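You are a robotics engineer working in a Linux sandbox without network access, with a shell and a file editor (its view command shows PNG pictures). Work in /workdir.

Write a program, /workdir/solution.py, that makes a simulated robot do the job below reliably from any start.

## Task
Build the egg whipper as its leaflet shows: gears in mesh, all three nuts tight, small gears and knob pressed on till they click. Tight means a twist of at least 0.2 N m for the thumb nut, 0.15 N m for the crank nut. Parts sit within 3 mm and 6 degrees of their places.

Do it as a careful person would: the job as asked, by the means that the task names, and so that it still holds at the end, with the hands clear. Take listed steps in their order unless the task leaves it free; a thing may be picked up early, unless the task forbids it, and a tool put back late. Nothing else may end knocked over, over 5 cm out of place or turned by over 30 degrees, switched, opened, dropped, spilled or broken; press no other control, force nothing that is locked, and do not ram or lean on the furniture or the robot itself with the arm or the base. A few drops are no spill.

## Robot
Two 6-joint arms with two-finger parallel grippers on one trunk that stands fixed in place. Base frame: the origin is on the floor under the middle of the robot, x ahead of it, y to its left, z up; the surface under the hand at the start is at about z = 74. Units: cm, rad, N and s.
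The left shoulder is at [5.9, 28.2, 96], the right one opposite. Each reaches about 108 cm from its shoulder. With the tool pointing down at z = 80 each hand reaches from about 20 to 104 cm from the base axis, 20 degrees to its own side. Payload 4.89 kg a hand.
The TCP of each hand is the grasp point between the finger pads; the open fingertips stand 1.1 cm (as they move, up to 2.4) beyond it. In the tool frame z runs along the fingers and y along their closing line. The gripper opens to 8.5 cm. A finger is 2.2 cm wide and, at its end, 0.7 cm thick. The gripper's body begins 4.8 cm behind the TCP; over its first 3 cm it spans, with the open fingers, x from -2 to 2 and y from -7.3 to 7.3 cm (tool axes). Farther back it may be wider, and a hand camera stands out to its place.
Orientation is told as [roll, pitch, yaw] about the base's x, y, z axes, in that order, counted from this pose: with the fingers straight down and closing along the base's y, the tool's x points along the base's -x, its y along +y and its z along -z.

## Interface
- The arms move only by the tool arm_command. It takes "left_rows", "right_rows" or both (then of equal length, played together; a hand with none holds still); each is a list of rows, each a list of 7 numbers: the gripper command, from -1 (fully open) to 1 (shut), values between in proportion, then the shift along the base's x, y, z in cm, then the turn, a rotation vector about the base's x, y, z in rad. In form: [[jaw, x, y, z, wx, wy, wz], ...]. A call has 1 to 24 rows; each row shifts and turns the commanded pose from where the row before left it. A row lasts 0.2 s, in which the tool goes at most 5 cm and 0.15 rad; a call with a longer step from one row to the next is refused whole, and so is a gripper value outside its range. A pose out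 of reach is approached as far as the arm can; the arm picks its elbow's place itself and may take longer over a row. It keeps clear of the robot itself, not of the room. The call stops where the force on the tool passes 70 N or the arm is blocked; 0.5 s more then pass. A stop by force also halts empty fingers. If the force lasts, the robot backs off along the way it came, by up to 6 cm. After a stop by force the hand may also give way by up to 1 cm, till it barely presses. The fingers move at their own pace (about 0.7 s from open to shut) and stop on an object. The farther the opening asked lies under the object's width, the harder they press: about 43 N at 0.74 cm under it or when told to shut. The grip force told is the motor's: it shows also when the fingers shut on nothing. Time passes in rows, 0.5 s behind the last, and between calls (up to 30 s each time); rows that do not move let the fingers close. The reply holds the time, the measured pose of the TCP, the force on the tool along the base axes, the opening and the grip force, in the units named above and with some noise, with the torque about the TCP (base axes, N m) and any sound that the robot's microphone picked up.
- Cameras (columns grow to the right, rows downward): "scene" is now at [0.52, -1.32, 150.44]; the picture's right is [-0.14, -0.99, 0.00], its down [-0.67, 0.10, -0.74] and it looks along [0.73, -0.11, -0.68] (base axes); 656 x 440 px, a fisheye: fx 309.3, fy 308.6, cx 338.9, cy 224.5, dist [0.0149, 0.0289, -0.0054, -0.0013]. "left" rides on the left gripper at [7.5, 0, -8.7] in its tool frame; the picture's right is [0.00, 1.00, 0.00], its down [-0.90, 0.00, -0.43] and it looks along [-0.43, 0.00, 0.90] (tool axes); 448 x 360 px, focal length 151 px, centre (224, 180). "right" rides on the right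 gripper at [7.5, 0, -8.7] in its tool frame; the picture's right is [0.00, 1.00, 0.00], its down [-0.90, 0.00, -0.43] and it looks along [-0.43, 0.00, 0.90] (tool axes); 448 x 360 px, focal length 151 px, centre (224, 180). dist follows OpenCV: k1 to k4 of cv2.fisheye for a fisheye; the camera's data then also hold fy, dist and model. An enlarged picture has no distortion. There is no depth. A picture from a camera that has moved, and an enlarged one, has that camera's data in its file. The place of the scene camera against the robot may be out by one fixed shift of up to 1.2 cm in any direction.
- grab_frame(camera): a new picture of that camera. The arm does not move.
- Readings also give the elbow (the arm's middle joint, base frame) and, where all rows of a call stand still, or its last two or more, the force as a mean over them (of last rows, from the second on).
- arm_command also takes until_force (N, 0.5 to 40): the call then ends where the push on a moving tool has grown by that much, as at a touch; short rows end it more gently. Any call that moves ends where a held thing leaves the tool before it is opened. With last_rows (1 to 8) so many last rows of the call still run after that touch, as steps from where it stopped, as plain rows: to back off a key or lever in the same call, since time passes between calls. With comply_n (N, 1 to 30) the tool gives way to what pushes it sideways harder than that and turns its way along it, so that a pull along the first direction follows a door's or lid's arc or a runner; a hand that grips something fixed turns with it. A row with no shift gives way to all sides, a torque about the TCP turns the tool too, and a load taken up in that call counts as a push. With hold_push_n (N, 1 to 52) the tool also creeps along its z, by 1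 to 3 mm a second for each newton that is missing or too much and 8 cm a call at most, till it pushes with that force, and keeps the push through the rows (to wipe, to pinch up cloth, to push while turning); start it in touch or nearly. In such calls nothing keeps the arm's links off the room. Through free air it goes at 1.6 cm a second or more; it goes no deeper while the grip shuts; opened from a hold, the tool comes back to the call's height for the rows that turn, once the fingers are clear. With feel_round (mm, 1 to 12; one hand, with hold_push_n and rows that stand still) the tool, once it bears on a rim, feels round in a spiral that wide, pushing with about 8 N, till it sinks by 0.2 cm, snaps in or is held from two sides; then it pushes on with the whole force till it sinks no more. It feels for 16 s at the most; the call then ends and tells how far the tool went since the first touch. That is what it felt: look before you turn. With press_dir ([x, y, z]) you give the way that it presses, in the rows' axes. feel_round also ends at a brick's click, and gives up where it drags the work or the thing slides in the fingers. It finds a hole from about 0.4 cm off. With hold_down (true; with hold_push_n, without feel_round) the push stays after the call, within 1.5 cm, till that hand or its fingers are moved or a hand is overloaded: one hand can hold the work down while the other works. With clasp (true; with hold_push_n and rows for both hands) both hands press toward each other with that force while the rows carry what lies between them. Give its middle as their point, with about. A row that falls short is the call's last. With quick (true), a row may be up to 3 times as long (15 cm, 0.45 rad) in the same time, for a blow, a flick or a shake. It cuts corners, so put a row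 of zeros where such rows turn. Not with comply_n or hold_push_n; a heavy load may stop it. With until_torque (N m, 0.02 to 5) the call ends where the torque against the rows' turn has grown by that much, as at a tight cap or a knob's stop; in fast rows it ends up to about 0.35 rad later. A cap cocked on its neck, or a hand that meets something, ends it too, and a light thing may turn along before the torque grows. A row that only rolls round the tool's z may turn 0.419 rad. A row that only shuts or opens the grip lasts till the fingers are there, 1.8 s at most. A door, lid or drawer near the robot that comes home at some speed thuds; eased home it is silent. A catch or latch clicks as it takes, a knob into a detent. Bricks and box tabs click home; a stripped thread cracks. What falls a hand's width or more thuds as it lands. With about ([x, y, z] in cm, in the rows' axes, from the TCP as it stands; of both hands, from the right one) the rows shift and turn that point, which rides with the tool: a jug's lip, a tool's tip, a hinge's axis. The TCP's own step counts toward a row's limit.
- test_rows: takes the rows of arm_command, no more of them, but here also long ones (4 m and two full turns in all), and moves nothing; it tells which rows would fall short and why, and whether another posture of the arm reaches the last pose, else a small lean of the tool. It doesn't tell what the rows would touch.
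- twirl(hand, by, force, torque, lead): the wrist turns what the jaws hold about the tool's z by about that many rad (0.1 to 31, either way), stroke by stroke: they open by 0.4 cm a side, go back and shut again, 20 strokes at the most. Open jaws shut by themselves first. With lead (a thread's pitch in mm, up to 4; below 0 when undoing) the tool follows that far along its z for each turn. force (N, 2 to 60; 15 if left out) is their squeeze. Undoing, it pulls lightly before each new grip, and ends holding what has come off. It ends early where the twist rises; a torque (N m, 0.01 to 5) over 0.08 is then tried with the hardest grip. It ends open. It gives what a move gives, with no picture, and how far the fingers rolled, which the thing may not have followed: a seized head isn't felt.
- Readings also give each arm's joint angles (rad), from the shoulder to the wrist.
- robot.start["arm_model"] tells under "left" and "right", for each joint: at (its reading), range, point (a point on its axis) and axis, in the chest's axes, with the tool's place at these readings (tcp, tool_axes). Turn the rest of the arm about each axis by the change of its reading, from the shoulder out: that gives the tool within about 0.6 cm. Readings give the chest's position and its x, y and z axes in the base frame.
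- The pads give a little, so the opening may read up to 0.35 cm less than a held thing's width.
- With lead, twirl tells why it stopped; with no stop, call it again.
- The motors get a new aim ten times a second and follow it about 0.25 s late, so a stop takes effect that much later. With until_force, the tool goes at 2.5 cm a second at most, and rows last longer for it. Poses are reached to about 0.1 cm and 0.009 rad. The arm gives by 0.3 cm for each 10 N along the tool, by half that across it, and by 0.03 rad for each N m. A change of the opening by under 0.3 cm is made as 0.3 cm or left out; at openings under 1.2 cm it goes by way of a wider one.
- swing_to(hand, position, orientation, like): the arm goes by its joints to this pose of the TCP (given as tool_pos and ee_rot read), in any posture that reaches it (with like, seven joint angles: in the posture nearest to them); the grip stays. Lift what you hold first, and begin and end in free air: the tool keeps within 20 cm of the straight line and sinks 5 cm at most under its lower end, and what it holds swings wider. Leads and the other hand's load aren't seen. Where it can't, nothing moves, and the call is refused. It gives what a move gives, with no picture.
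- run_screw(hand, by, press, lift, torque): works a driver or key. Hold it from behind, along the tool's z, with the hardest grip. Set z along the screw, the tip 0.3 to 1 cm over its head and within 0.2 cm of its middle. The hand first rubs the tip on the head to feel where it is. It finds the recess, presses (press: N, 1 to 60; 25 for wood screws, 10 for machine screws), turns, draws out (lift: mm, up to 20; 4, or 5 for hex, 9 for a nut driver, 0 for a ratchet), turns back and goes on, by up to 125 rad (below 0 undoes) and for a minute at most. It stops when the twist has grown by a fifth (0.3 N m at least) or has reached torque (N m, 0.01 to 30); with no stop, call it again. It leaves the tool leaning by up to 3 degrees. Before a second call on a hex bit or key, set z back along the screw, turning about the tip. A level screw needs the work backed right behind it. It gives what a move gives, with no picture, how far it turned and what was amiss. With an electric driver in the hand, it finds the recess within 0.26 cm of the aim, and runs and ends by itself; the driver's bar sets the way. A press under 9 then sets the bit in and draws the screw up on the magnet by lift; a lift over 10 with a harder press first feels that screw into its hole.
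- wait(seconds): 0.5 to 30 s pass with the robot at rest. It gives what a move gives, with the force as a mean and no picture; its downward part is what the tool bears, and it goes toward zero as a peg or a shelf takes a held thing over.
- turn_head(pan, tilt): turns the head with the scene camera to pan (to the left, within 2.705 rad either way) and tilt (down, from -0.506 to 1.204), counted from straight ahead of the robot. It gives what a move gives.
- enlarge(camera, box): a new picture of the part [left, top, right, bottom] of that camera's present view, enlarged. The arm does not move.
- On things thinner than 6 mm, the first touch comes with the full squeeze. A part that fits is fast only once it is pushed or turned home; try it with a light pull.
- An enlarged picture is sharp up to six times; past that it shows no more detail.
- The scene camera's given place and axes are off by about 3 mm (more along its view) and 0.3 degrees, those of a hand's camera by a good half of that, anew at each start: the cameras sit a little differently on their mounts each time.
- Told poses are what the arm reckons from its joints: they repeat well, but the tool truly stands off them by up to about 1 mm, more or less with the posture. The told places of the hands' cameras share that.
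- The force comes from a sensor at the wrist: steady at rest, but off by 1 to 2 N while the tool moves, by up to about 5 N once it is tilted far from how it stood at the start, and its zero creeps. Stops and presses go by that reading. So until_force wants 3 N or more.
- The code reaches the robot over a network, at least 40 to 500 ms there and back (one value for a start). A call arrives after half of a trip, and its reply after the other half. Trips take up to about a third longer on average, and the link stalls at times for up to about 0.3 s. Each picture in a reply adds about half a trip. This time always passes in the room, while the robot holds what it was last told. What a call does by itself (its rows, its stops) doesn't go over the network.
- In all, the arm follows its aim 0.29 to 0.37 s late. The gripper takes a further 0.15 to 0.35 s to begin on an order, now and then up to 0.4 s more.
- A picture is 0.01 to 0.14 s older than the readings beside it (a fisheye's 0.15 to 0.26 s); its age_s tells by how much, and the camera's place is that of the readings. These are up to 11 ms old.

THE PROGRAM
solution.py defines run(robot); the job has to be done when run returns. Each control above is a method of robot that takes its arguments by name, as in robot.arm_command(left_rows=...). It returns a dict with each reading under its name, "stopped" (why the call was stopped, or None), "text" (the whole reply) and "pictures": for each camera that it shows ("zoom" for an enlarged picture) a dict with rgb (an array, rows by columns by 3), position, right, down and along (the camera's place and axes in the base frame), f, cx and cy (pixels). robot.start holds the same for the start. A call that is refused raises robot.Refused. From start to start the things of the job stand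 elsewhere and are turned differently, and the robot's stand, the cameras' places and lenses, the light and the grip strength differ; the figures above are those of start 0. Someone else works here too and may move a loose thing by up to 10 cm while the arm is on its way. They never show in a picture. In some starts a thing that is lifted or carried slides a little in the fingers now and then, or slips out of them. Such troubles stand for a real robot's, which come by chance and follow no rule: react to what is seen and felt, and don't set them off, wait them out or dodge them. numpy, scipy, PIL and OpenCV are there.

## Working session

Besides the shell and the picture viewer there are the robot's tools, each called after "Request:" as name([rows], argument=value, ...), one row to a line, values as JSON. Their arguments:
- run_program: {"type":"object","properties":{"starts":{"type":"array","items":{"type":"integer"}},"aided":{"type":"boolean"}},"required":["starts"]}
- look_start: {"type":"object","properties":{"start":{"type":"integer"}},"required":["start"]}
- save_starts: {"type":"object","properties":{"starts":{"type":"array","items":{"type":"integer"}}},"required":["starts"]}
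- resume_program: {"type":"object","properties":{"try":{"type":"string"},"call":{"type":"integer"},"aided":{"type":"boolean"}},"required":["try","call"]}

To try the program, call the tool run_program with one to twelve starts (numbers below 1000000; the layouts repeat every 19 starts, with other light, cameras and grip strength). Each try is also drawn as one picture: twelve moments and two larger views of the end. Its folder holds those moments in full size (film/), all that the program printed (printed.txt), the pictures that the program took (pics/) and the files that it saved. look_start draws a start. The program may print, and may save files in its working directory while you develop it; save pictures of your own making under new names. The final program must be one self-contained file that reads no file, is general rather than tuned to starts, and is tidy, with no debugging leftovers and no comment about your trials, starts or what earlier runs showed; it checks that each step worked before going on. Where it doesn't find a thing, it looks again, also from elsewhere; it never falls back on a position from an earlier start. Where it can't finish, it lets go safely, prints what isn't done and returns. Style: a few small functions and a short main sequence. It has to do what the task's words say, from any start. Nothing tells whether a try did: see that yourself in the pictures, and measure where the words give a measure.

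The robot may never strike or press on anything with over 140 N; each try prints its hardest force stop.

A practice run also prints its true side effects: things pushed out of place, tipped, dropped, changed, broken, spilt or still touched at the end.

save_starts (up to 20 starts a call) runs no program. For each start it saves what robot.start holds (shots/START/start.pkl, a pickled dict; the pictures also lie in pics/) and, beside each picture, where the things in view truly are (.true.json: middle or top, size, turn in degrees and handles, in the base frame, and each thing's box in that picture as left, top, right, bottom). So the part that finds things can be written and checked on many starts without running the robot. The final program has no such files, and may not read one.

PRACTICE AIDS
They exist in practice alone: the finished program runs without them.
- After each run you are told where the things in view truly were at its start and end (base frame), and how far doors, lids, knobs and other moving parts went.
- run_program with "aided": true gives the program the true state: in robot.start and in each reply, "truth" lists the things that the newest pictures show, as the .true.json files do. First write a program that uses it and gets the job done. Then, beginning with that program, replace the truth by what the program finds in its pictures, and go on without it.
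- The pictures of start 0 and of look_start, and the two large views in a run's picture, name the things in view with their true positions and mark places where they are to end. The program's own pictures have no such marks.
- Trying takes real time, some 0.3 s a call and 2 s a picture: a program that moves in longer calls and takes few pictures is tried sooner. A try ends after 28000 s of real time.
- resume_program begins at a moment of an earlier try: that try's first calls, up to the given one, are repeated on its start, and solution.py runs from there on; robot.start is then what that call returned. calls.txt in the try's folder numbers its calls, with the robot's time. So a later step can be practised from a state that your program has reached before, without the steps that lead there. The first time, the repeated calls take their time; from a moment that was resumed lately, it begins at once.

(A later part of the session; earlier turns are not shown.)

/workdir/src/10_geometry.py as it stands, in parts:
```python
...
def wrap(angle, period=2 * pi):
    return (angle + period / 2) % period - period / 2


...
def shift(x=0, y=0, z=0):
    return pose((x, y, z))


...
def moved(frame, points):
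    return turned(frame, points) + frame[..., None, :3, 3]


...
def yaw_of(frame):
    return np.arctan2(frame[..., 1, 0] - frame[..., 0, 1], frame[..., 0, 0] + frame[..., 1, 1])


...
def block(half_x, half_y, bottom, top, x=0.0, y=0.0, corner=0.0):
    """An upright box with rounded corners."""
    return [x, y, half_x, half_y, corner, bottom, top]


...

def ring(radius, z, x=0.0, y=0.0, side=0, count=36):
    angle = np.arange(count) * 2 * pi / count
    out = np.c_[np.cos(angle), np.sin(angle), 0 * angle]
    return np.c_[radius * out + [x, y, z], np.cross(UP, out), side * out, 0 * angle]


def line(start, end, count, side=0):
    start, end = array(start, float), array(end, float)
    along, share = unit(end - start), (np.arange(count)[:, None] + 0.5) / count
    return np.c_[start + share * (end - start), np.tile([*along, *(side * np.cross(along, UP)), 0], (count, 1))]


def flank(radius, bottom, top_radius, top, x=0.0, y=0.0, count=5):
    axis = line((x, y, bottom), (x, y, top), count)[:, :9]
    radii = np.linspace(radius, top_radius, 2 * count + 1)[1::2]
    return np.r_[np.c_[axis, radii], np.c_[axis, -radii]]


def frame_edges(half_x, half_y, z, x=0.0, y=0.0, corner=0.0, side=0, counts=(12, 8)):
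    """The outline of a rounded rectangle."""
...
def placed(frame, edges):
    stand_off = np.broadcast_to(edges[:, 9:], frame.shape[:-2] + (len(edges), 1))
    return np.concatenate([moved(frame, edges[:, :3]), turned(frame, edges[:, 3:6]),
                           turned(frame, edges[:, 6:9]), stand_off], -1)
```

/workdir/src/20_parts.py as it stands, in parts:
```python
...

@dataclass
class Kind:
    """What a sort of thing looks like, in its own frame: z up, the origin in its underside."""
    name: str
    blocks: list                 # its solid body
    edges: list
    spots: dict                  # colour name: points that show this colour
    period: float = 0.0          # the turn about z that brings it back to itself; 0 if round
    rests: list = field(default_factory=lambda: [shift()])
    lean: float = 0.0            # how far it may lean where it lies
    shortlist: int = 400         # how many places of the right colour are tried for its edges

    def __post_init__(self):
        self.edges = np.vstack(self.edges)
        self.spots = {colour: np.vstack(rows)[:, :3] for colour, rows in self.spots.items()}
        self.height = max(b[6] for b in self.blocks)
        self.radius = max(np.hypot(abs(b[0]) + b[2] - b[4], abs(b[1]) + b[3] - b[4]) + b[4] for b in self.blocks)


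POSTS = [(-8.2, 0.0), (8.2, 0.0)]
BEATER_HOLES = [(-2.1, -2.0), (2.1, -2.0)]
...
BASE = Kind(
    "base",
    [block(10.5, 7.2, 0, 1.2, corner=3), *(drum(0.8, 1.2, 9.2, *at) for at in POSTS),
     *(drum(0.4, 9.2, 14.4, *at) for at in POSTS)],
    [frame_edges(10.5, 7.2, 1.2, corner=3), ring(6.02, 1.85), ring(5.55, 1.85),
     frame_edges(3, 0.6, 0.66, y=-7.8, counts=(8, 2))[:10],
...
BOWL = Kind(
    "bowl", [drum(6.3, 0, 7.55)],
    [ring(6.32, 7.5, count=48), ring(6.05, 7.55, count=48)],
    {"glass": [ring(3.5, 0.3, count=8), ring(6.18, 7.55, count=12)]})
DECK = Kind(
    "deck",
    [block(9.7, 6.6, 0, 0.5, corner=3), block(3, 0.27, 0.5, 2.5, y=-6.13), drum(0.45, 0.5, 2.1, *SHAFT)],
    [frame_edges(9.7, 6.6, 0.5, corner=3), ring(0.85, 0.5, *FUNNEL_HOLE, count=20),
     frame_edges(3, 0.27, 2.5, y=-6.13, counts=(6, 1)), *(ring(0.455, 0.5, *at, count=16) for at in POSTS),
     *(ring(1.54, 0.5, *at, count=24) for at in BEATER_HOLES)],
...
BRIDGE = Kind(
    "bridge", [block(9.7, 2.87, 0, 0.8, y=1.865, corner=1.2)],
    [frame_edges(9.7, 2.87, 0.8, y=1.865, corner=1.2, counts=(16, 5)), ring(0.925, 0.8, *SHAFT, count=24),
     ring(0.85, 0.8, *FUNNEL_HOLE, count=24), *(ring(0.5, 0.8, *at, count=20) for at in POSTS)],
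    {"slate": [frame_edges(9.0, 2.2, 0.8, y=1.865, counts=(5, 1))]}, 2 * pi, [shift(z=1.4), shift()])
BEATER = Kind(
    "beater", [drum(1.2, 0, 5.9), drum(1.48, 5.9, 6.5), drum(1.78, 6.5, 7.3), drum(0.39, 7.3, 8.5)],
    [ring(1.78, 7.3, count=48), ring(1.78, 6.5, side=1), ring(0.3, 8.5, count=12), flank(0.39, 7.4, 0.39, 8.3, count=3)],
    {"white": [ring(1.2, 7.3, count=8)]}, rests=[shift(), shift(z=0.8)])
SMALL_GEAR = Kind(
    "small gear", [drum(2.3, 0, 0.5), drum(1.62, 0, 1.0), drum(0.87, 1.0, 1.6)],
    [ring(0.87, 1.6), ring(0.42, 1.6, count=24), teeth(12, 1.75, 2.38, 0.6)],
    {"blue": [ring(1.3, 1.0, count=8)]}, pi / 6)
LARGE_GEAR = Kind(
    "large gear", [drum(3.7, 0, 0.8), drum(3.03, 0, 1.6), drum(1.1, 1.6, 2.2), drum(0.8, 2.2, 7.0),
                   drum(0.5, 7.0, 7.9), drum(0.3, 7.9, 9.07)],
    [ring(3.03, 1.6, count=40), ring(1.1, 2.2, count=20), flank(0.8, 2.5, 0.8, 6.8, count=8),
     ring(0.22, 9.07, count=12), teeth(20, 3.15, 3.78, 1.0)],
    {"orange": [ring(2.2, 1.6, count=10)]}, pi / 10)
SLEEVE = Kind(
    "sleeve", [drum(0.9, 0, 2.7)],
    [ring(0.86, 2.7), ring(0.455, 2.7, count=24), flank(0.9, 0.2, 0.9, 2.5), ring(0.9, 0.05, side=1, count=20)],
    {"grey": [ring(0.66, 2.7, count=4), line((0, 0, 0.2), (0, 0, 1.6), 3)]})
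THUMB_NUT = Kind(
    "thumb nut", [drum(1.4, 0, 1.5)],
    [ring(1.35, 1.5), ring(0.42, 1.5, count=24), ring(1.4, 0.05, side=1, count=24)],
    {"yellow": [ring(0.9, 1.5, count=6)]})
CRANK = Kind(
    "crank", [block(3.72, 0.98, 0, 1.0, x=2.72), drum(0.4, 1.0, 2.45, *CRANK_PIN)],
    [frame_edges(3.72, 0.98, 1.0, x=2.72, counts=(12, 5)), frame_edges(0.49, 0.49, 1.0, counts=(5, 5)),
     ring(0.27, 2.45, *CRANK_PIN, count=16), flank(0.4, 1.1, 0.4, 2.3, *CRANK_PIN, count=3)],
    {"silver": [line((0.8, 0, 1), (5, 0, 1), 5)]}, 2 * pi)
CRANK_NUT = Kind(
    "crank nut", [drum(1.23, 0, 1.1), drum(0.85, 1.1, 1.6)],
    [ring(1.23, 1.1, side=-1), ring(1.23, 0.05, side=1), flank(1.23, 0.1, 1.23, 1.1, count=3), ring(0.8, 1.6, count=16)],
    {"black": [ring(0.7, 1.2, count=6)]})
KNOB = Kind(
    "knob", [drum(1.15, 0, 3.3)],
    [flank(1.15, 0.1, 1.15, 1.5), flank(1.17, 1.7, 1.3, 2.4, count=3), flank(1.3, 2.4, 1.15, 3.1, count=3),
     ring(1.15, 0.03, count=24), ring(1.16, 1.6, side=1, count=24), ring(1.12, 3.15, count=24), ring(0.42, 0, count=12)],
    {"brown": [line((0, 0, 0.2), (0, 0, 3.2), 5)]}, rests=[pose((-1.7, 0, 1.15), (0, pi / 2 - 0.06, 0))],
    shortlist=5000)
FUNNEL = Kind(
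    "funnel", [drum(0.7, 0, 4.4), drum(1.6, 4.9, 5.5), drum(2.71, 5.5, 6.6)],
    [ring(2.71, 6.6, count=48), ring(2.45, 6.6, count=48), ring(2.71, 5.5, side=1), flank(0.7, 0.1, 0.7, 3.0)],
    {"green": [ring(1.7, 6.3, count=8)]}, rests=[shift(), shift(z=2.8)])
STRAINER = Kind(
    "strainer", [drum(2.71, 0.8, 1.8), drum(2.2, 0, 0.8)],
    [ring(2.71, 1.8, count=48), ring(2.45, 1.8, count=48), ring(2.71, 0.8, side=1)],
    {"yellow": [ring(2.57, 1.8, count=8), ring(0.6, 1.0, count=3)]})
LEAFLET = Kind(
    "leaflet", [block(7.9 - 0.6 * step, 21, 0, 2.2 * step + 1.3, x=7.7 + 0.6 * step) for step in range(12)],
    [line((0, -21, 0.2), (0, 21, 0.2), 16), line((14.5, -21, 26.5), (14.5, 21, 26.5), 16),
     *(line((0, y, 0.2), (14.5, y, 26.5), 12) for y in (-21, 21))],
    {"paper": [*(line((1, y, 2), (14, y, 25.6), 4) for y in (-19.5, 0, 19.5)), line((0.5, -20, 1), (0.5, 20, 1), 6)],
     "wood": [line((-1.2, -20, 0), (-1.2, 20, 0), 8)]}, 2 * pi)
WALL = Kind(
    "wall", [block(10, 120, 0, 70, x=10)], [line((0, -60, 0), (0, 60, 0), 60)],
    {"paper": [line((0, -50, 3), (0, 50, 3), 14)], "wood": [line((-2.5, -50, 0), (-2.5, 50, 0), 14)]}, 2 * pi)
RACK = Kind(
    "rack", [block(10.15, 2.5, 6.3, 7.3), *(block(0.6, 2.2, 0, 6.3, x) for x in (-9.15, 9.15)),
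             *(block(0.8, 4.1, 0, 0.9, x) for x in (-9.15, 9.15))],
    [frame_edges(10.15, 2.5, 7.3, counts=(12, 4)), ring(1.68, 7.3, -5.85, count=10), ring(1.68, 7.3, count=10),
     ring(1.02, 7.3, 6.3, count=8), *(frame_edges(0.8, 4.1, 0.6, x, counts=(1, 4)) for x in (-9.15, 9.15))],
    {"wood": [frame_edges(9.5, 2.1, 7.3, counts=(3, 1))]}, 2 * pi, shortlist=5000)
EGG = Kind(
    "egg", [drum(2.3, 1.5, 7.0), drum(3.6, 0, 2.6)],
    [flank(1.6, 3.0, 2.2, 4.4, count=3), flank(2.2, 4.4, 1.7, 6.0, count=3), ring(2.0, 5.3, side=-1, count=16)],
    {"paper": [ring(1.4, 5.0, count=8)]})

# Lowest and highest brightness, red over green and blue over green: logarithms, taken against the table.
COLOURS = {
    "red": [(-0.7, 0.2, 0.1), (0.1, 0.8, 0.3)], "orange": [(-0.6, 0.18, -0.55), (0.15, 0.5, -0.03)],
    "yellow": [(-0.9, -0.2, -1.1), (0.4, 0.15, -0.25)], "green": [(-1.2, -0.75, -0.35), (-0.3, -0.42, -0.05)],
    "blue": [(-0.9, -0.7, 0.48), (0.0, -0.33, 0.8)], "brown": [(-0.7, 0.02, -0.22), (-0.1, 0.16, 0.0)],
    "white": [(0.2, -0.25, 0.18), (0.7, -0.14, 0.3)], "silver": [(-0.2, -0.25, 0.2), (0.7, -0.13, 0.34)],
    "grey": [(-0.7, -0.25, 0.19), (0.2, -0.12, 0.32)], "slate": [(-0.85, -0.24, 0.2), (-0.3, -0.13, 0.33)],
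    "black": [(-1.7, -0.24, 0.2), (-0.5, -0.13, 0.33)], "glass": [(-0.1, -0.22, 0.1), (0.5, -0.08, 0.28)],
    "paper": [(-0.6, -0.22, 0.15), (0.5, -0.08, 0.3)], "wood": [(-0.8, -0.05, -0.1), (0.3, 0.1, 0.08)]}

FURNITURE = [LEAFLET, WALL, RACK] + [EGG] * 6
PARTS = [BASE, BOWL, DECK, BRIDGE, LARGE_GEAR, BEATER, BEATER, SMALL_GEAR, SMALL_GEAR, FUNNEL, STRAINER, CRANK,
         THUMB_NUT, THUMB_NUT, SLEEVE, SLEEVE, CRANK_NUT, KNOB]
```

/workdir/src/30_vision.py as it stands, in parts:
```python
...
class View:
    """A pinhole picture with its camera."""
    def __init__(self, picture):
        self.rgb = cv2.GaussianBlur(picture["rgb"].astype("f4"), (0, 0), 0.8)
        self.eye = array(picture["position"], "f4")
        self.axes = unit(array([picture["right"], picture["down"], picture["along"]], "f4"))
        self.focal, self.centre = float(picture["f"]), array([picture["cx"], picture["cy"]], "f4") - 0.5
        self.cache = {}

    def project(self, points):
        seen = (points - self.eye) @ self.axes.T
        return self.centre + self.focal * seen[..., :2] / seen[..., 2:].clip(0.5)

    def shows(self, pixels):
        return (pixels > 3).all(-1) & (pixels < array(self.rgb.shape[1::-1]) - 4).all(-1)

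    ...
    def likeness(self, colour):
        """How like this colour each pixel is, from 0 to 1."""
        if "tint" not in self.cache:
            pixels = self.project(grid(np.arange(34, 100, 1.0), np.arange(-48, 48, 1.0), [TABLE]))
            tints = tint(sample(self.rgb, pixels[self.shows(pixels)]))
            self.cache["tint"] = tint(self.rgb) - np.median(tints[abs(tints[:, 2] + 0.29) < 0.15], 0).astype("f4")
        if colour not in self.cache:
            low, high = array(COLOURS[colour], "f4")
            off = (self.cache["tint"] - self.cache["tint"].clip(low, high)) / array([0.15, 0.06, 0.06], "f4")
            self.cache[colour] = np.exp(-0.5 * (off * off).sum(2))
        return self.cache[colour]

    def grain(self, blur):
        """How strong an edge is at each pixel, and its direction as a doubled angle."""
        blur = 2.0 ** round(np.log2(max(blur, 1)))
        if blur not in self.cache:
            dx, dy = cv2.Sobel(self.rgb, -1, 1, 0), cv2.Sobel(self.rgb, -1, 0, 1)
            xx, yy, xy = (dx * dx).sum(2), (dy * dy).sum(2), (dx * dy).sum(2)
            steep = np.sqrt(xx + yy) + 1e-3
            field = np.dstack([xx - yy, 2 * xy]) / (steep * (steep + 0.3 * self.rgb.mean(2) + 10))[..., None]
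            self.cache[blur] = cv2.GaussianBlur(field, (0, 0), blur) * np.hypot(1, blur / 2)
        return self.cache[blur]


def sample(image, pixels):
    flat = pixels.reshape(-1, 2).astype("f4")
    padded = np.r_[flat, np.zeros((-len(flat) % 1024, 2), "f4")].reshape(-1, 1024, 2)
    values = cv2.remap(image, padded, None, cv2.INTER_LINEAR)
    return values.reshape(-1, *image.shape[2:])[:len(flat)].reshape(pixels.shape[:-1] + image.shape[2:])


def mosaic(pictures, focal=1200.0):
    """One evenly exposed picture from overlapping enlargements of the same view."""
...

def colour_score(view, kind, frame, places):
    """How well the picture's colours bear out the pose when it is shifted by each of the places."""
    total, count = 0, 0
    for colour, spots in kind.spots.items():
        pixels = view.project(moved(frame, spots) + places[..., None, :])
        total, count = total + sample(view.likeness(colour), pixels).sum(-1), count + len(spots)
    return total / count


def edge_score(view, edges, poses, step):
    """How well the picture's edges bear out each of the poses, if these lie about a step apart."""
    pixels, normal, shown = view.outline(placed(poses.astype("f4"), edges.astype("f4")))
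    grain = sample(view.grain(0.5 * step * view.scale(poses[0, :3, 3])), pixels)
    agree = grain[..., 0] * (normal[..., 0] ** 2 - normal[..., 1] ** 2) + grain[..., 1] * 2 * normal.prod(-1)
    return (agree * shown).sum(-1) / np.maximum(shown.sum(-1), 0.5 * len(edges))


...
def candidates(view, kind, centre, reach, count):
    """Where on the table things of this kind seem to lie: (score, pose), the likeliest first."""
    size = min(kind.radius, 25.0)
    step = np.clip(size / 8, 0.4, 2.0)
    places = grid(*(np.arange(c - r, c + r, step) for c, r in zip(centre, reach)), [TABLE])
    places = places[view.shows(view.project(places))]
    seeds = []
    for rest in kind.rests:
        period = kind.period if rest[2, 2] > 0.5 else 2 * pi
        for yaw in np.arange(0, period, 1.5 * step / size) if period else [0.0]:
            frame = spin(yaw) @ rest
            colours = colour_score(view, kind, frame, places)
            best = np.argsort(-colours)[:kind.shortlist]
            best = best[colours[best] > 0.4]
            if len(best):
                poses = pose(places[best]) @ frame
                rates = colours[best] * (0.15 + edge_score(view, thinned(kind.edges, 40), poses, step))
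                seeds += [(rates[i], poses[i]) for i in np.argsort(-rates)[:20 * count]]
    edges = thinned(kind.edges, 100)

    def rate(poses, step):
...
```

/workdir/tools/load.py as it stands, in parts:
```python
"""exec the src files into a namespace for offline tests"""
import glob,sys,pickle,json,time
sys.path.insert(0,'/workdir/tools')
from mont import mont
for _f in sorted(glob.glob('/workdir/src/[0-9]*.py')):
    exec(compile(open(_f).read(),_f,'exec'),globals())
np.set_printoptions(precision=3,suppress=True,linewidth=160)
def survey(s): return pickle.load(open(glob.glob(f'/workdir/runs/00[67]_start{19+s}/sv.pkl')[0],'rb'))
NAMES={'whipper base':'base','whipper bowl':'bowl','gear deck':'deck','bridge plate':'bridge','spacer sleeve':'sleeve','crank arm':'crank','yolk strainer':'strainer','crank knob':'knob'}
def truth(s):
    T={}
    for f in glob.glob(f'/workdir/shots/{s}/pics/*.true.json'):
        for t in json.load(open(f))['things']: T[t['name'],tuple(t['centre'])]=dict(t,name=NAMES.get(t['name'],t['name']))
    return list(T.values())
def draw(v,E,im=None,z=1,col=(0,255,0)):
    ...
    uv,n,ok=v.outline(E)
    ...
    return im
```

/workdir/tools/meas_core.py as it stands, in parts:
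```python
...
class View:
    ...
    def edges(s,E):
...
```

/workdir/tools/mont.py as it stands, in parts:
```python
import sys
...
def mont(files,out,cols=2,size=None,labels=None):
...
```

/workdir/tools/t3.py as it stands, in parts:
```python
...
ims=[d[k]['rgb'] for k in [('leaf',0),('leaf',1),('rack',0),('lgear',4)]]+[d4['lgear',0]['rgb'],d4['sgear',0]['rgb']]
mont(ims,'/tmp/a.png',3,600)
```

```bash
cd /workdir && python3 - <<'EOF'
s=open('src/20_parts.py').read()
s=s.replace('''2 * pi, [shift(z=1.4), shift()])''','''2 * pi, [shift(z=1.0)], lean=0.05)''')
open('src/20_parts.py','w').write(s)
s=open('src/30_vision.py').read()
s=s.replace('''        self.cache = {}
''','''        self.open = np.ones(self.rgb.shape[:2], "f4")
        self.cache = {}
''')
s=s.replace('''            self.cache[colour] = np.exp(-0.5 * (off * off).sum(2))
        return self.cache[colour]
''','''            self.cache[colour] = np.exp(-0.5 * (off * off).sum(2)) * self.open
        return self.cache[colour]

    def cover(self, blocks, frame):
        """Rule out the colours where a known body shows."""
        for x, y, half_x, half_y, corner, bottom, top in blocks:
            rims = [frame_edges(half_x + 0.2, half_y + 0.2, z, x, y, corner + 0.2)[:, :3] for z in (bottom, top)]
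            hull = cv2.convexHull(self.project(moved(frame, np.vstack(rims))).clip(-9999, 9999).astype("i4"))
            cv2.fillConvexPoly(self.open, hull, 0)
        self.cache = {key: value for key, value in self.cache.items() if key not in COLOURS}
''')
open('src/30_vision.py','w').write(s)
EOF
cat > tools/t4.py <<'EOF'
from load import *
from multiprocessing import Pool
TS=pickle.load(open('/tmp/truth_scene.pkl','rb'))
ORDER=[BASE,DECK,BRIDGE,LARGE_GEAR,SMALL_GEAR,SMALL_GEAR,FUNNEL,BOWL,LEAFLET,WALL,RACK,BEATER,BEATER]+[EGG]*6+[STRAINER,CRANK,THUMB_NUT,THUMB_NUT,CRANK_NUT,SLEEVE,SLEEVE,KNOB]
def one(s):
    cv2.setNumThreads(1)
    d=survey(s); v=View(mosaic([d['scene',i] for i in (4,1,0,2,3,5)])); out=[]
    for k in ORDER:
        c=candidates(v,k,(74,0),(44,56),8)
        if c:
            sc,F=c[0]; alt=max([x for x,G in c if norm((F-G)[:2,3])>5],default=0)
            out.append((k.name,F,sc,alt))
            if k is not WALL: v.cover(k.blocks,F)
        else: out.append((k.name,shift(),0,0))
    return out
if __name__=='__main__':
    R=Pool(2).map(one,range(19)); pickle.dump(R,open('/tmp/cands.pkl','wb'))
    for i,k in enumerate(ORDER):
        L=[]
        for s,out in enumerate(R):
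            tr=[T for n,T,_ in TS[s] if n==k.name]; _,F,sc,alt=out[i]
            ok=any(norm((F-T)[:2,3])<1.6 and (k.period<6 or abs(wrap(yaw_of(F)-yaw_of(T)))<.2) for T in tr)
            L.append('%s%2d/%-2d'%(' ' if ok else '?' if len(tr)<ORDER.count(k) else '!',min(99,100*sc),100*alt))
        print('%-10s'%k.name,''.join(L))
EOF
sed -i 's/^class Kind/class Kind/; s/^@dataclass$/@dataclass(eq=False)/' src/20_parts.py
cat > tools/t5.py <<'EOF'
from load import *
R=pickle.load(open('/tmp/cands.pkl','rb')); K={k.name:k for k in FURNITURE+PARTS}
ims=[]
for s in map(int,sys.argv[1:]):
    d=survey(s); v=View(mosaic([d['scene',i] for i in (4,1,0,2,3,5)])); im=None
    for n,F,sc,alt in R[s]:
        im=draw(v,placed(F,K[n].edges),im,col=(0,255,0) if n!='knob' else (0,0,255))
        u=v.project(F[:3,3]); cv2.putText(im,n[:5],(int(u[0])+15,int(u[1])+20),0,.7,(0,0,0),2)
    ims.append(im[230:1000,130:1700])
mont(ims,'/tmp/a.png',2,950,sys.argv[1:])
EOF
cd tools && export OMP_NUM_THREADS=1 OPENBLAS_NUM_THREADS=1 && time python3 t4.py && python3 t5.py 3 4 5 13 11 17
```

```text
base        67/0  82/0  72/0  71/0  70/15 73/0  63/0  63/14 61/0  64/0  65/16 80/0  73/0  40/14 64/0  60/0  64/0  66/0  79/0 
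deck        95/26 97/22 99/21 99/27 99/23 99/20 99/15 99/18 99/0  89/26 99/16 99/26 99/32 99/23!96/24 99/25 99/22 99/26 99/23
bridge      84/27 87/31 88/29 90/29 86/33 88/37 75/26 91/26 88/31 86/29 85/30 91/28 86/31 89/16 86/32 83/26 90/30 80/28 90/37
large gear  45/9  44/10 44/10 43/10 42/9  41/19 41/9  41/9  30/7  46/9  45/9  47/9  43/15!14/14 34/8  41/8  42/8  42/7  44/15
small gear  76/72 74/67 72/66 78/76 77/58 72/72 73/39 72/69 71/63 75/53 70/52 69/59 76/48 74/73 76/74 78/52 75/69 73/53 80/58
small gear  72/11 67/16 66/16 76/11 58/16 72/9  39/11 69/16 63/0  53/16 52/16 59/17 48/16 73/13 73/15 54/15 69/16 53/15 58/16
funnel      82/0  89/0  87/0  83/0 !81/0 !78/19!82/62 87/0  84/0  88/0  79/0 !79/22 85/26 81/0  78/0 !79/0  86/0  83/0 !77/23
bowl        90/33 95/31 87/34!31/28 88/34 93/34 88/35 74/38 96/36 88/25 89/36!17/16 96/37 89/33 96/32 92/30 98/33 87/33!28/27
leaflet    ?76/46?93/58?93/56?84/47?90/58?90/57?73/45?93/57?93/55?85/57?77/56?96/60?99/48?72/41?83/53?68/49?93/57?76/57?94/49
wall       ?72/66?44/25?82/71?28/27?44/31?74/73?44/41?71/70?52/51?68/68?78/78?69/68?71/70?43/41?77/76?76/74?78/77?40/29?70/70
rack       ?64/36?67/38?61/34?52/38?36/33?34/34?35/34?63/33?62/36?56/37?62/33?36/33?47/37?34/33?36/35?33/33?64/34?60/35?36/34
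beater      82/77 81/51 82/47 85/84 85/81 81/80 81/77 83/76 82/51 81/78 80/80 80/80 87/52 76/70!50/49 81/75 78/78 82/80 88/83
beater      77/54!51/51!47/46 84/56 81/53 80/45 77/48 76/53!51/49 78/53 80/49 80/54!52/49 70/45!49/48 75/49 78/50 80/49 83/52
egg        ?38/36?67/57?59/51?39/18?38/22?43/40?65/63?66/64?65/39?41/37?52/37?35/30?42/41?63/63?41/39?66/60?64/61?63/58?57/42
egg        ?37/36?43/30?51/44?69/44?22/19?40/30?63/57?68/64?39/39?67/62?68/56?70/40?38/30?63/53?41/20?62/54?36/26?58/27?42/33
egg        ?71/66?57/47?44/40?42/38?68/67?29/28?57/54?64/58?57/47?62/62?52/36?69/59?58/39?53/53?34/31?55/52?61/54?58/31?34/34
egg        ?66/60?58/47?50/40?38/19?67/62?30/29?54/53?58/51?54/40?37/34?37/30?57/45?68/39?53/50?58/49?60/54?22/21?37/21?42/34
egg        ?37/35?35/29?40/34?32/19?62/59?30/25?53/41?49/36?19/17?62/48?39/33?33/29?39/28?46/38?31/29?54/40?57/54?27/23?66/30
egg        ?60/22?47/24?34/27?54/19?59/50?30/23?41/37?36/30?18/17?48/39?32/26?36/22?29/26?38/31?49/29?40/38?55/52?23/21?41/31
strainer    65/8  92/0  90/9  92/63 19/9 ?51/10 83/0  93/0  90/11 91/14 88/7  93/9  86/13 92/0 !10/6  91/8  93/10 90/50 46/12
crank      !45/44!43/43!43/42!34/31!32/27 72/47!33/33!44/44 91/57!43/43!44/43!42/42 82/42 79/52!43/43!42/42 55/52!33/30!43/42
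thumb nut   94/88 99/97 84/17 93/35 97/87 82/37 98/26 94/90 97/87 99/98 84/81 97/90 97/18 93/12 82/25 97/90 96/86 92/80 99/93
thumb nut   88/18 97/40?17/0 ?35/31 87/42 37/29!26/13 90/21 87/20 98/28 81/24 90/32 93/18!12/9 !25/23 90/24 86/36 80/37 93/29
crank nut  ?84/35?92/34 91/32 98/45?92/31 88/32?89/28?94/35?92/32?88/33?93/37?38/36?91/37?91/29?85/37?93/36?92/36?89/40?95/35
sleeve      92/32 90/89!30/29!36/31 80/62!26/22 58/57!30/30 86/83!29/28!30/28 93/32!28/26 68/67!28/26!30/29!31/31 81/35!28/28
sleeve     !32/25 89/53!29/28!31/25!62/33!28/26 57/31!30/24 83/32 91/28!28/25!32/31!26/26 67/42!29/26!29/24!31/31!35/21!28/27
knob       ?50/49?46/45?50/37?47/46?49/49?49/47?50/39?51/44?50/45?52/46?53/52?51/47?47/42?49/44?44/39?46/46?51/44?48/47?49/47
real	1m45.994s
user	3m19.727s
sys	0m2.106s
```

View /tmp/a.png

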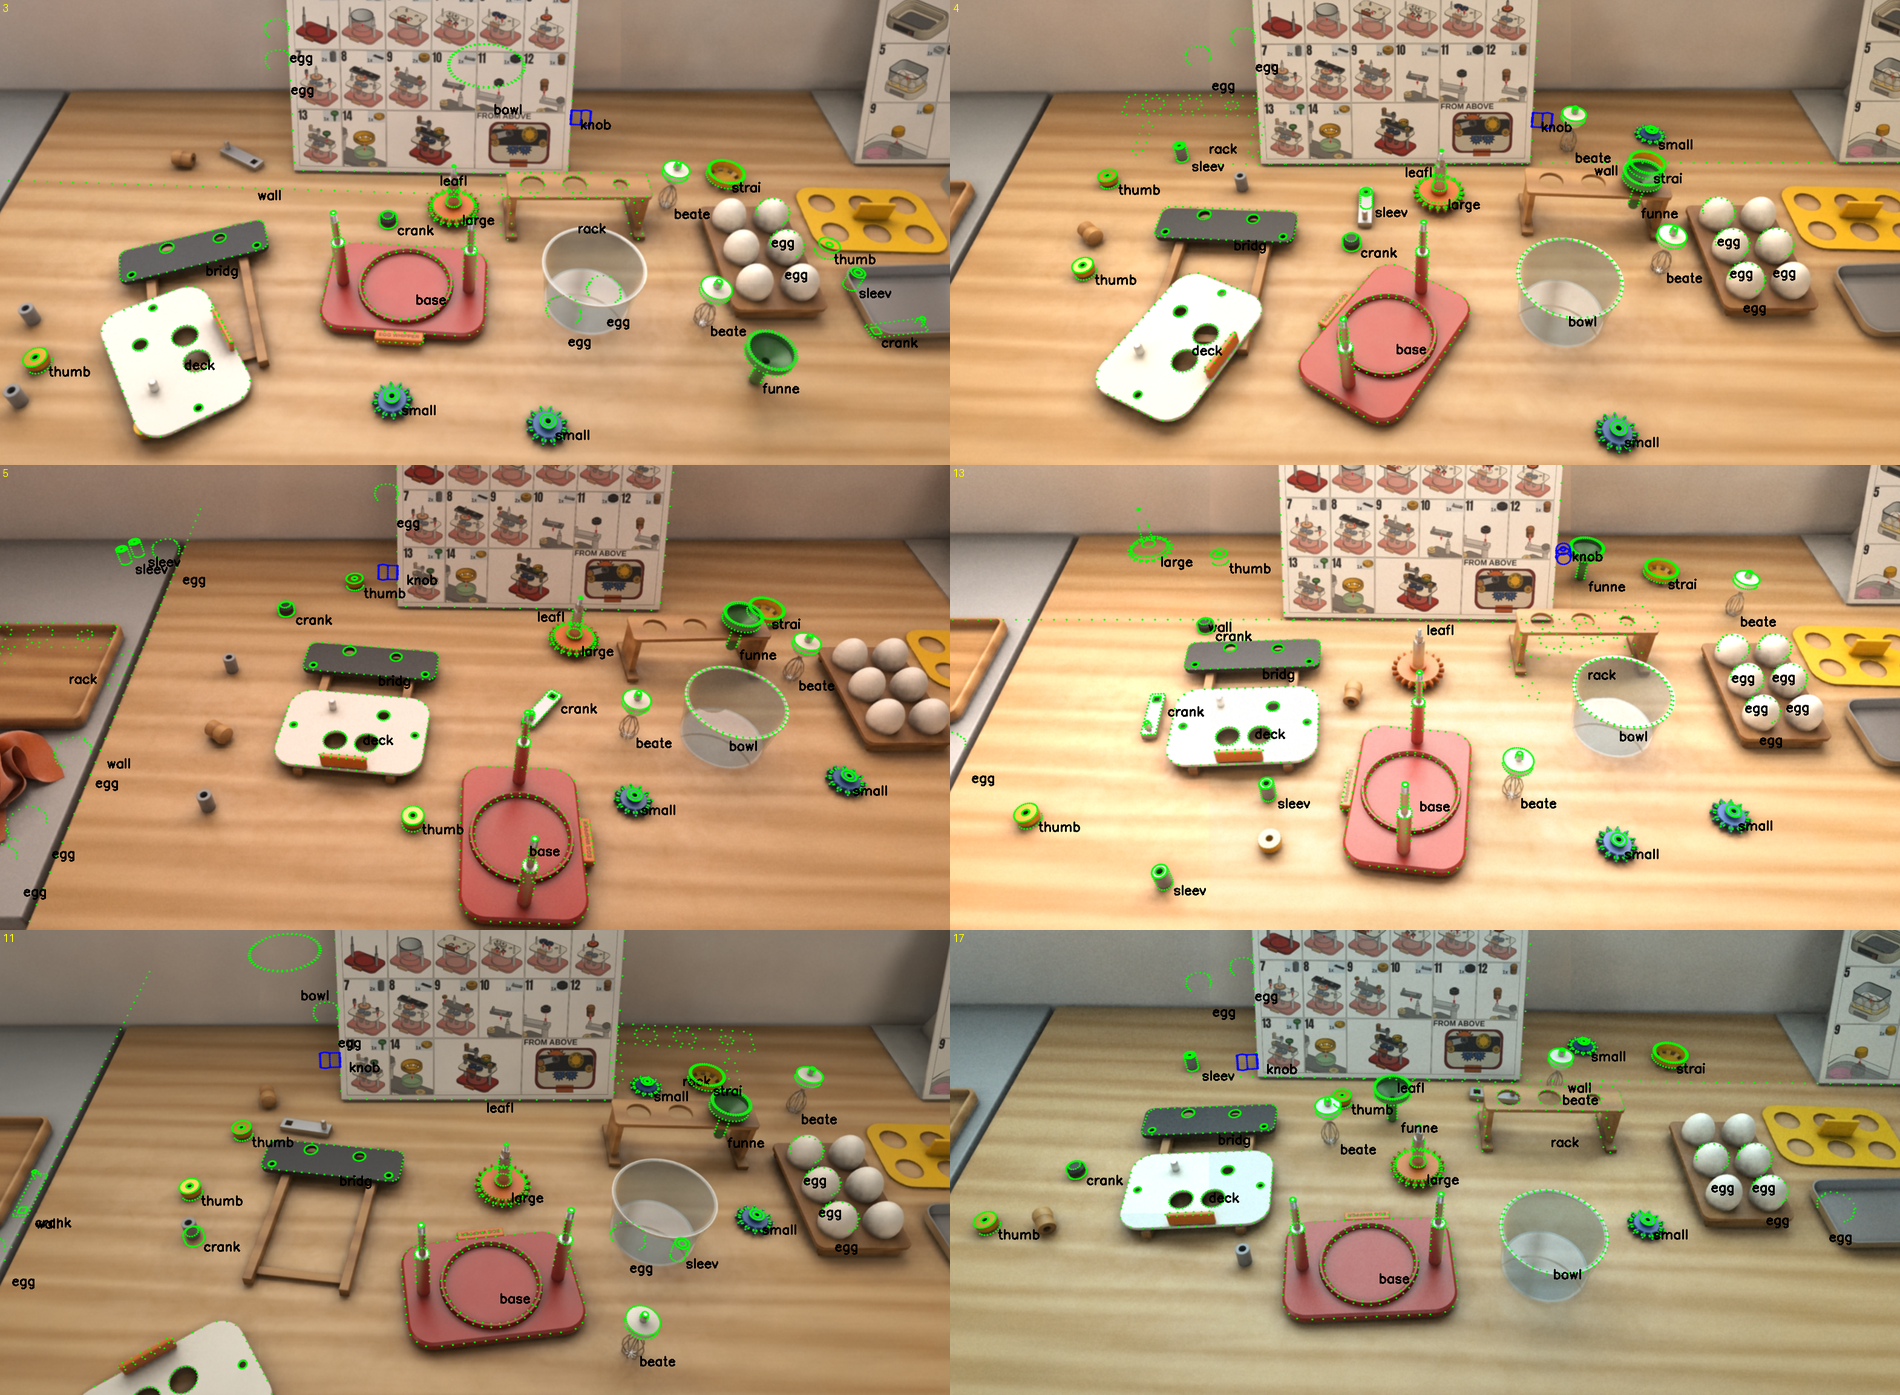

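```bash
cd /workdir && python3 - <<'EOF'
import pickle,numpy as np
R=pickle.load(open('/tmp/cands.pkl','rb'))
for s in (6,7,13,15):
    print(s,[(np.round(F[:2,3],1).tolist()) for n,F,sc,alt in R[s] if n=='egg'])
for s in range(19):
    print(s,[(n,np.round(F[:2,3],1).tolist(),round(np.degrees(np.arctan2(F[1,0],F[0,0]))),round(sc,2)) for n,F,sc,alt in R[s] if n in('leaflet','wall','rack')])
EOF
```

```text
6 [[68.0, -48.3], [73.9, -48.3], [79.8, -48.4], [68.0, -54.1], [73.9, -54.2], [79.9, -54.4]]
7 [[57.1, -49.2], [62.9, -49.2], [68.9, -49.3], [62.9, -54.9], [68.9, -55.0], [51.8, 54.3]]
13 [[63.7, -48.8], [69.6, -48.8], [75.6, -48.9], [69.8, -54.7], [75.8, -54.9], [57.5, 55.6]]
15 [[61.7, -49.3], [67.4, -49.2], [73.4, -49.4], [61.7, -55.0], [67.6, -55.1], [57.5, 54.5]]
0 [('leaflet', [84.6, -2.9], -3, np.float64(0.76)), ('wall', [76.3, 54.4], 90, np.float64(0.72)), ('rack', [72.5, -29.8], -90, np.float64(0.64))]
1 [('leaflet', [89.1, -4.3], 0, np.float64(0.93)), ('wall', [89.0, -36.7], 1, np.float64(0.45)), ('rack', [77.0, -27.3], -90, np.float64(0.68))]
2 [('leaflet', [94.0, -2.0], 2, np.float64(0.94)), ('wall', [81.6, 54.4], 90, np.float64(0.83)), ('rack', [82.3, -28.5], -91, np.float64(0.61))]
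3 [('leaflet', [82.8, 1.8], -1, np.float64(0.84)), ('wall', [79.5, 29.3], 177, np.float64(0.29)), ('rack', [72.6, -18.2], -90, np.float64(0.53))]
4 [('leaflet', [84.7, -0.6], 0, np.float64(0.91)), ('wall', [85.1, -30.2], 0, np.float64(0.45)), ('rack', [90.4, 31.0], -91, np.float64(0.36))]
5 [('leaflet', [89.6, -13.9], -1, np.float64(0.91)), ('wall', [59.8, 45.4], 90, np.float64(0.75)), ('rack', [75.6, 56.2], -91, np.float64(0.35))]
6 [('leaflet', [95.1, -1.9], -2, np.float64(0.74)), ('wall', [116.0, 55.1], -3, np.float64(0.45)), ('rack', [41.0, 48.7], 0, np.float64(0.35))]
7 [('leaflet', [83.8, -5.3], 0, np.float64(0.93)), ('wall', [82.4, 54.2], 90, np.float64(0.71)), ('rack', [71.6, -28.0], -90, np.float64(0.63))]
8 [('leaflet', [95.3, -3.3], 1, np.float64(0.94)), ('wall', [32.6, 9.1], -180, np.float64(0.52)), ('rack', [82.7, -23.4], -90, np.float64(0.62))]
9 [('leaflet', [83.7, -8.6], 2, np.float64(0.86)), ('wall', [62.5, 55.3], 90, np.float64(0.69)), ('rack', [71.9, -28.3], -90, np.float64(0.57))]
10 [('leaflet', [87.7, -5.6], 2, np.float64(0.77)), ('wall', [60.4, 54.0], 90, np.float64(0.79)), ('rack', [75.6, -28.1], -90, np.float64(0.62))]
11 [('leaflet', [83.3, -5.5], 0, np.float64(0.96)), ('wall', [60.6, 55.1], 90, np.float64(0.7)), ('rack', [89.7, -37.3], -97, np.float64(0.36))]
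12 [('leaflet', [83.3, -8.0], 0, np.float64(0.99)), ('wall', [57.9, 49.6], 90, np.float64(0.72)), ('rack', [73.7, -36.6], -89, np.float64(0.48))]
13 [('leaflet', [86.3, -4.2], -1, np.float64(0.72)), ('wall', [87.1, 30.4], 0, np.float64(0.44)), ('rack', [76.3, -27.8], -70, np.float64(0.34))]
14 [('leaflet', [89.9, -6.3], 0, np.float64(0.83)), ('wall', [68.9, 53.5], 90, np.float64(0.77)), ('rack', [96.1, 25.3], -87, np.float64(0.37))]
15 [('leaflet', [88.8, -5.8], 1, np.float64(0.69)), ('wall', [69.0, 54.0], 89, np.float64(0.77)), ('rack', [77.2, -57.0], 91, np.float64(0.34))]
16 [('leaflet', [89.6, -5.6], -1, np.float64(0.94)), ('wall', [76.6, 54.0], 90, np.float64(0.78)), ('rack', [77.3, -28.5], -90, np.float64(0.64))]
17 [('leaflet', [88.4, 0.8], -2, np.float64(0.77)), ('wall', [88.5, -26.5], -1, np.float64(0.4)), ('rack', [76.2, -22.1], -91, np.float64(0.61))]
18 [('leaflet', [84.8, -13.0], -1, np.float64(0.94)), ('wall', [52.8, 49.2], 90, np.float64(0.71)), ('rack', [70.3, 42.0], 0, np.float64(0.36))]
```

```bash
cd /workdir && python3 - <<'EOF'
s=open('src/10_geometry.py').read()
s=s.replace('''def ring(radius, z, x=0.0, y=0.0, side=0, count=36):''','''def ring(radius, z, x=0.0, y=0.0, side=0, count=36, lid=0):''').replace("side * out, 0 * angle]","side * out + lid * UP, 0 * angle]")
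open('src/10_geometry.py','w').write(s)
s=open('src/20_parts.py').read()
a=s.index('WALL = Kind('); b=s.index('# Lowest and highest')
s=s[:a]+'''RACK = Kind(
    "rack", [block(10.15, 2.5, 6.3, 7.3), *(block(0.6, 2.2, 0, 6.3, x) for x in (-9.15, 9.15)),
             *(block(0.8, 4.1, 0, 0.9, x) for x in (-9.15, 9.15))],
    [frame_edges(10.15, 2.5, 7.3, counts=(10, 4)), ring(1.68, 7.3, -5.85, count=12), ring(1.68, 7.3, count=12),
     ring(1.02, 7.3, 6.3, count=10), *(frame_edges(0.8, 4.1, 0.6, x, counts=(1, 3)) for x in (-9.15, 9.15))],
    {"wood": [frame_edges(9.5, 2.1, 7.3, counts=(3, 1))],
     "brown": [line((x, -2, 0.5), (x, -2, 4), 3) for x in (-9.15, 9.15)]
     + [line((x, 2, 0.5), (x, 2, 4), 3) for x in (-9.15, 9.15)]}, 2 * pi, step=0.7)
EGGS = list(itertools.product((-5.9, 0, 5.9), (-2.93, 2.93)))
EGG_TRAY = Kind(
    "egg tray", [block(9.6, 6.4, 0, 2.6), block(8.2, 5.2, 2.6, 7.0, corner=2.2)],
    [rows for at in EGGS for rows in (flank(1.8, 3.4, 2.2, 4.4, *at, count=2), flank(2.2, 4.4, 1.8, 5.8, *at, count=2),
                                      ring(2.0, 5.3, *at, side=-1, count=10))],
    {"paper": [ring(1.2, 5.0, *at, count=3) for at in EGGS]}, pi)

'''+s[b:]
s=s.replace("FURNITURE = [LEAFLET, WALL, RACK] + [EGG] * 6","FURNITURE = [LEAFLET, RACK, EGG_TRAY]")
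s=s.replace('''    shortlist: int = 400         # how many places of the right colour are tried for its edges
''','''    step: float = 0.0            # how finely the table is searched for it; by its size if 0
''').replace(''',
    shortlist=5000)''',')')
s=s.replace('''     ring(1.15, 0.03, count=24), ring(1.16, 1.6, side=1, count=24), ring(1.12, 3.15, count=24), ring(0.42, 0, count=12)],''','''     ring(1.15, 0.03, side=1, lid=-1, count=24), ring(1.16, 1.6, side=1, count=16),
     ring(1.12, 3.15, side=1, lid=1, count=24), ring(0.42, 0, lid=-1, count=12)],''')
s=s.replace('''+ b[4] for b in self.blocks)
''','''+ b[4] for b in self.blocks)
        self.step = self.step or np.clip(self.radius / 8, 0.4, 2.0)
        self.middle = next(iter(self.spots.values())).mean(0)
''')
s=s.replace('''    {"yellow": [ring(0.9, 1.5, count=6)]})''','''    {"brass": [ring(0.9, 1.5, count=6)], "dark": [ring(0.1, 1.4, count=2)]})''')
s=s.replace('''"orange": [(-0.6, 0.18, -0.55), (0.15, 0.5, -0.03)]''','''"orange": [(-0.6, 0.12, -0.55), (0.15, 0.5, 0.03)]''')
s=s.replace('''    "paper": [(-0.6''','''    "brass": [(-0.9, -0.22, -1.1), (0.6, 0.15, 0.15)], "dark": [(-3.0, -0.4, -1.2), (-0.6, 0.5, 0.4)],
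    "paper": [(-0.6''')
s=s.replace('"brown": [(-0.7, 0.02, -0.22), (-0.1, 0.16, 0.0)]','"brown": [(-0.9, 0.02, -0.25), (-0.12, 0.2, 0.0)]')
open('src/20_parts.py','w').write(s)
s=open('src/30_vision.py').read()
a=s.index('        if blur not in self.cache:'); b=s.index('def sample(')
s=s[:a]+'''        if "grain" not in self.cache:
            dx, dy = cv2.Sobel(self.rgb, -1, 1, 0), cv2.Sobel(self.rgb, -1, 0, 1)
            xx, yy, xy = (dx * dx).sum(2), (dy * dy).sum(2), (dx * dy).sum(2)
            faint = (0.3 * self.rgb.mean(2) + 12) ** 2
            self.cache["grain"] = np.dstack([xx - yy, 2 * xy]) / (xx + yy + faint)[..., None]
        if blur not in self.cache:
            self.cache[blur] = cv2.GaussianBlur(self.cache["grain"], (0, 0), blur) * float(np.hypot(1, blur / 2))
        return self.cache[blur]


'''+s[b:]
a=s.index('def colour_score'); b=s.index('def edge_score')
s=s[:a]+'''def colour_score(view, kind, frame, places):
    """How well the picture's colours bear out the pose when it is shifted by each of the places."""
    def shown(colour, points):
        return sample(view.likeness(colour), view.project((points + places[..., None, :]).astype("f4")))

    score = np.concatenate([shown(colour, moved(frame, spots)) for colour, spots in kind.spots.items()], -1).mean(-1)
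    colour = next(iter(kind.spots))
    if kind.radius < 7 and colour != "brass":
        around = moved(frame, kind.middle[None]) + ring(min(kind.radius, 3) + 2.5, 0, count=8)[:, :3]
        score = score * (1.25 - shown(colour, around).mean(-1)).clip(max=1) if kind.radius < 6.4 or kind.period else score
    return score


'''+s[b:]
s=s.replace('''    step = np.clip(size / 8, 0.4, 2.0)
''','''    step = kind.step
''').replace("best = np.argsort(-colours)[:kind.shortlist]","best = np.argsort(-colours)[:2500]")
s=s.replace('''    if kind.radius < 7 and colour != "brass":
        around = moved(frame, kind.middle[None]) + ring(min(kind.radius, 3) + 2.5, 0, count=8)[:, :3]
        score = score * (1.25 - shown(colour, around).mean(-1)).clip(max=1) if kind.radius < 6.4 or kind.period else score
''','''    if colour in ("white", "silver", "grey", "black", "glass", "paper", "brown"):
        around = moved(frame, kind.middle[None]) + ring(kind.span + 2.0, 0, count=8)[:, :3]
        score = score * (1.3 - shown(colour, around).mean(-1)).clip(max=1)
''')
open('src/30_vision.py','w').write(s)
s=open('src/20_parts.py').read()
s=s.replace('''        self.middle = next(iter(self.spots.values())).mean(0)
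''','''        self.middle = next(iter(self.spots.values())).mean(0)
        self.span = norm(self.edges[:, :3] - self.middle, axis=1).max()
''')
open('src/20_parts.py','w').write(s)
s=open('tools/t4.py').read()
s=s.replace("LEAFLET,WALL,RACK,BEATER,BEATER]+[EGG]*6+[STRAINER,CRANK,THUMB_NUT,THUMB_NUT,CRANK_NUT,SLEEVE,SLEEVE,KNOB]","LEAFLET,EGG_TRAY,BEATER,BEATER,STRAINER,CRANK,THUMB_NUT,THUMB_NUT,SLEEVE,SLEEVE,CRANK_NUT,RACK,KNOB]").replace("if k is not WALL: v.cover","if sc>.3: v.cover").replace("(74,0),(44,56)","(70,0),(40,56)").replace("<1.6 and","<(3 if k is FUNNEL else 2) and")
open('tools/t4.py','w').write(s)
EOF
cd tools && export OMP_NUM_THREADS=1 OPENBLAS_NUM_THREADS=1 && time python3 t4.py && python3 t5.py 3 4 5 13 11 17
```

```text
base        74/0  91/0  83/0  77/0  86/16 83/0  69/0  75/16 67/0  69/0  69/16 88/0  80/0  49/17 69/0  65/0 !74/0  74/0  87/0 
deck        99/31 99/25 99/23 99/27 99/25 99/17 99/15 99/20 99/0  96/25 99/20 99/26 99/21 99/26 99/26 99/26 99/20 99/24 99/31
bridge      90/28 93/33 96/30 99/31 93/35 95/38 84/32 99/28 96/51 94/30 94/32 99/29 96/29 96/17 94/31 90/27 98/35 87/30 98/36
large gear  51/15 50/16 48/17 47/14 48/14 45/19 45/21 50/14 32/17 50/12 49/16 51/15 48/16!21/21 37/17 45/19 49/18 48/16 49/16
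small gear  81/78 79/73 78/71 83/81 84/63 78/77 79/41 78/75 76/68 81/57 76/57 75/64 82/52 79/79 81/79 84/58 81/75 79/58 87/64
small gear  78/12 73/17 71/17 81/12 63/17 77/11 41/12 75/17 68/0  57/17 57/17 64/18 53/17 79/13 79/16 60/16 75/17 58/16 64/17
funnel      91/0  98/0  97/0  93/0 !88/0 !85/0 !90/69 95/0  93/0  96/0  88/0 !86/23 95/28 91/0  86/0 !87/0  94/0  92/0 !83/24
bowl        86/38 93/32 78/32 97/31 88/35 95/36 80/31 54/35 79/32 97/39 93/36 83/36 93/38 86/28 92/31 92/32 99/34 83/34 99/39
leaflet    ?82/54?99/65?99/62?92/57?98/66?98/48?80/46?99/62?84/53?87/55?86/62?96/66?99/53?79/45?91/58?75/54?99/55?84/63?93/54
egg tray   ?69/34?65/32?61/29?73/37?67/23?22/22?62/30?67/37?67/32?68/33?67/33?67/32?70/27?63/16?69/35?62/30?63/31?63/31?66/24
beater      90/85 90/47 91/30 93/31 89/88 90/88 86/28 90/83 90/30 90/85 89/88 90/88 69/30 84/77 53/26 91/82 85/85 90/88 96/68
beater      85/32 47/29!30/24 31/0  88/34 88/47!28/26 83/32!30/29 85/32 88/31 88/29!30/29 77/30!26/24 82/31 85/28 88/22 68/29
strainer    74/12 99/15 99/9  99/62 22/9 ?58/9  94/0  99/9  99/10 99/14 99/8  99/10 97/14 99/0 !11/8  99/9  99/10 99/53 51/14
crank      !47/47!47/47!47/45 77/55 75/56!47/46!35/34!48/47!35/35!47/47!47/46!47/46!46/46 87/57!47/46!46/45 59/47!35/32!46/45
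thumb nut   99/97 92/90 92/49 99/49 94/92 99/90 99/103 99/98 96/94 99/91 94/90 99/99 99/95 85/47 99/91 99/99 94/94 99/87 99/93
thumb nut   97/48 90/52?49/48?49/46 92/49 90/49 99/51 98/45 94/53 91/49 90/52 99/55 95/50!47/46 91/51 99/47 94/48 87/49 93/49
sleeve      99/85 99/98 71/62 90/88 88/78 83/76 64/63 90/73 95/92 99/89 94/88 99/95 94/85 74/73 99/99 90/88 81/81 93/90 95/90
sleeve      85/40 98/58 62/37 88/42 78/42 76/44 63/35 73/37 92/34 89/57 88/39 95/33 85/35 73/44 99/45 88/34 81/34 90/38 90/74
crank nut  ?93/37?99/36 99/34 99/49?99/30 96/35?98/31?99/32?99/34?97/35?99/35?36/29?99/40?99/30?94/40?99/39?99/39?97/34?99/36
rack       ?65/36?70/39?62/37?54/36?43/41?42/39?35/33?55/36?66/36?57/36?62/36?48/40?48/36?53/36?46/37?36/33?59/36?61/35?38/36
knob       ?54/49?48/46?45/45?60/51?64/48?66/61?50/48?49/47?56/47?52/48?65/63?59/50?53/49?60/53?49/44?54/46?57/49?55/50?48/45
real	2m0.514s
user	3m47.091s
sys	0m0.977s
```

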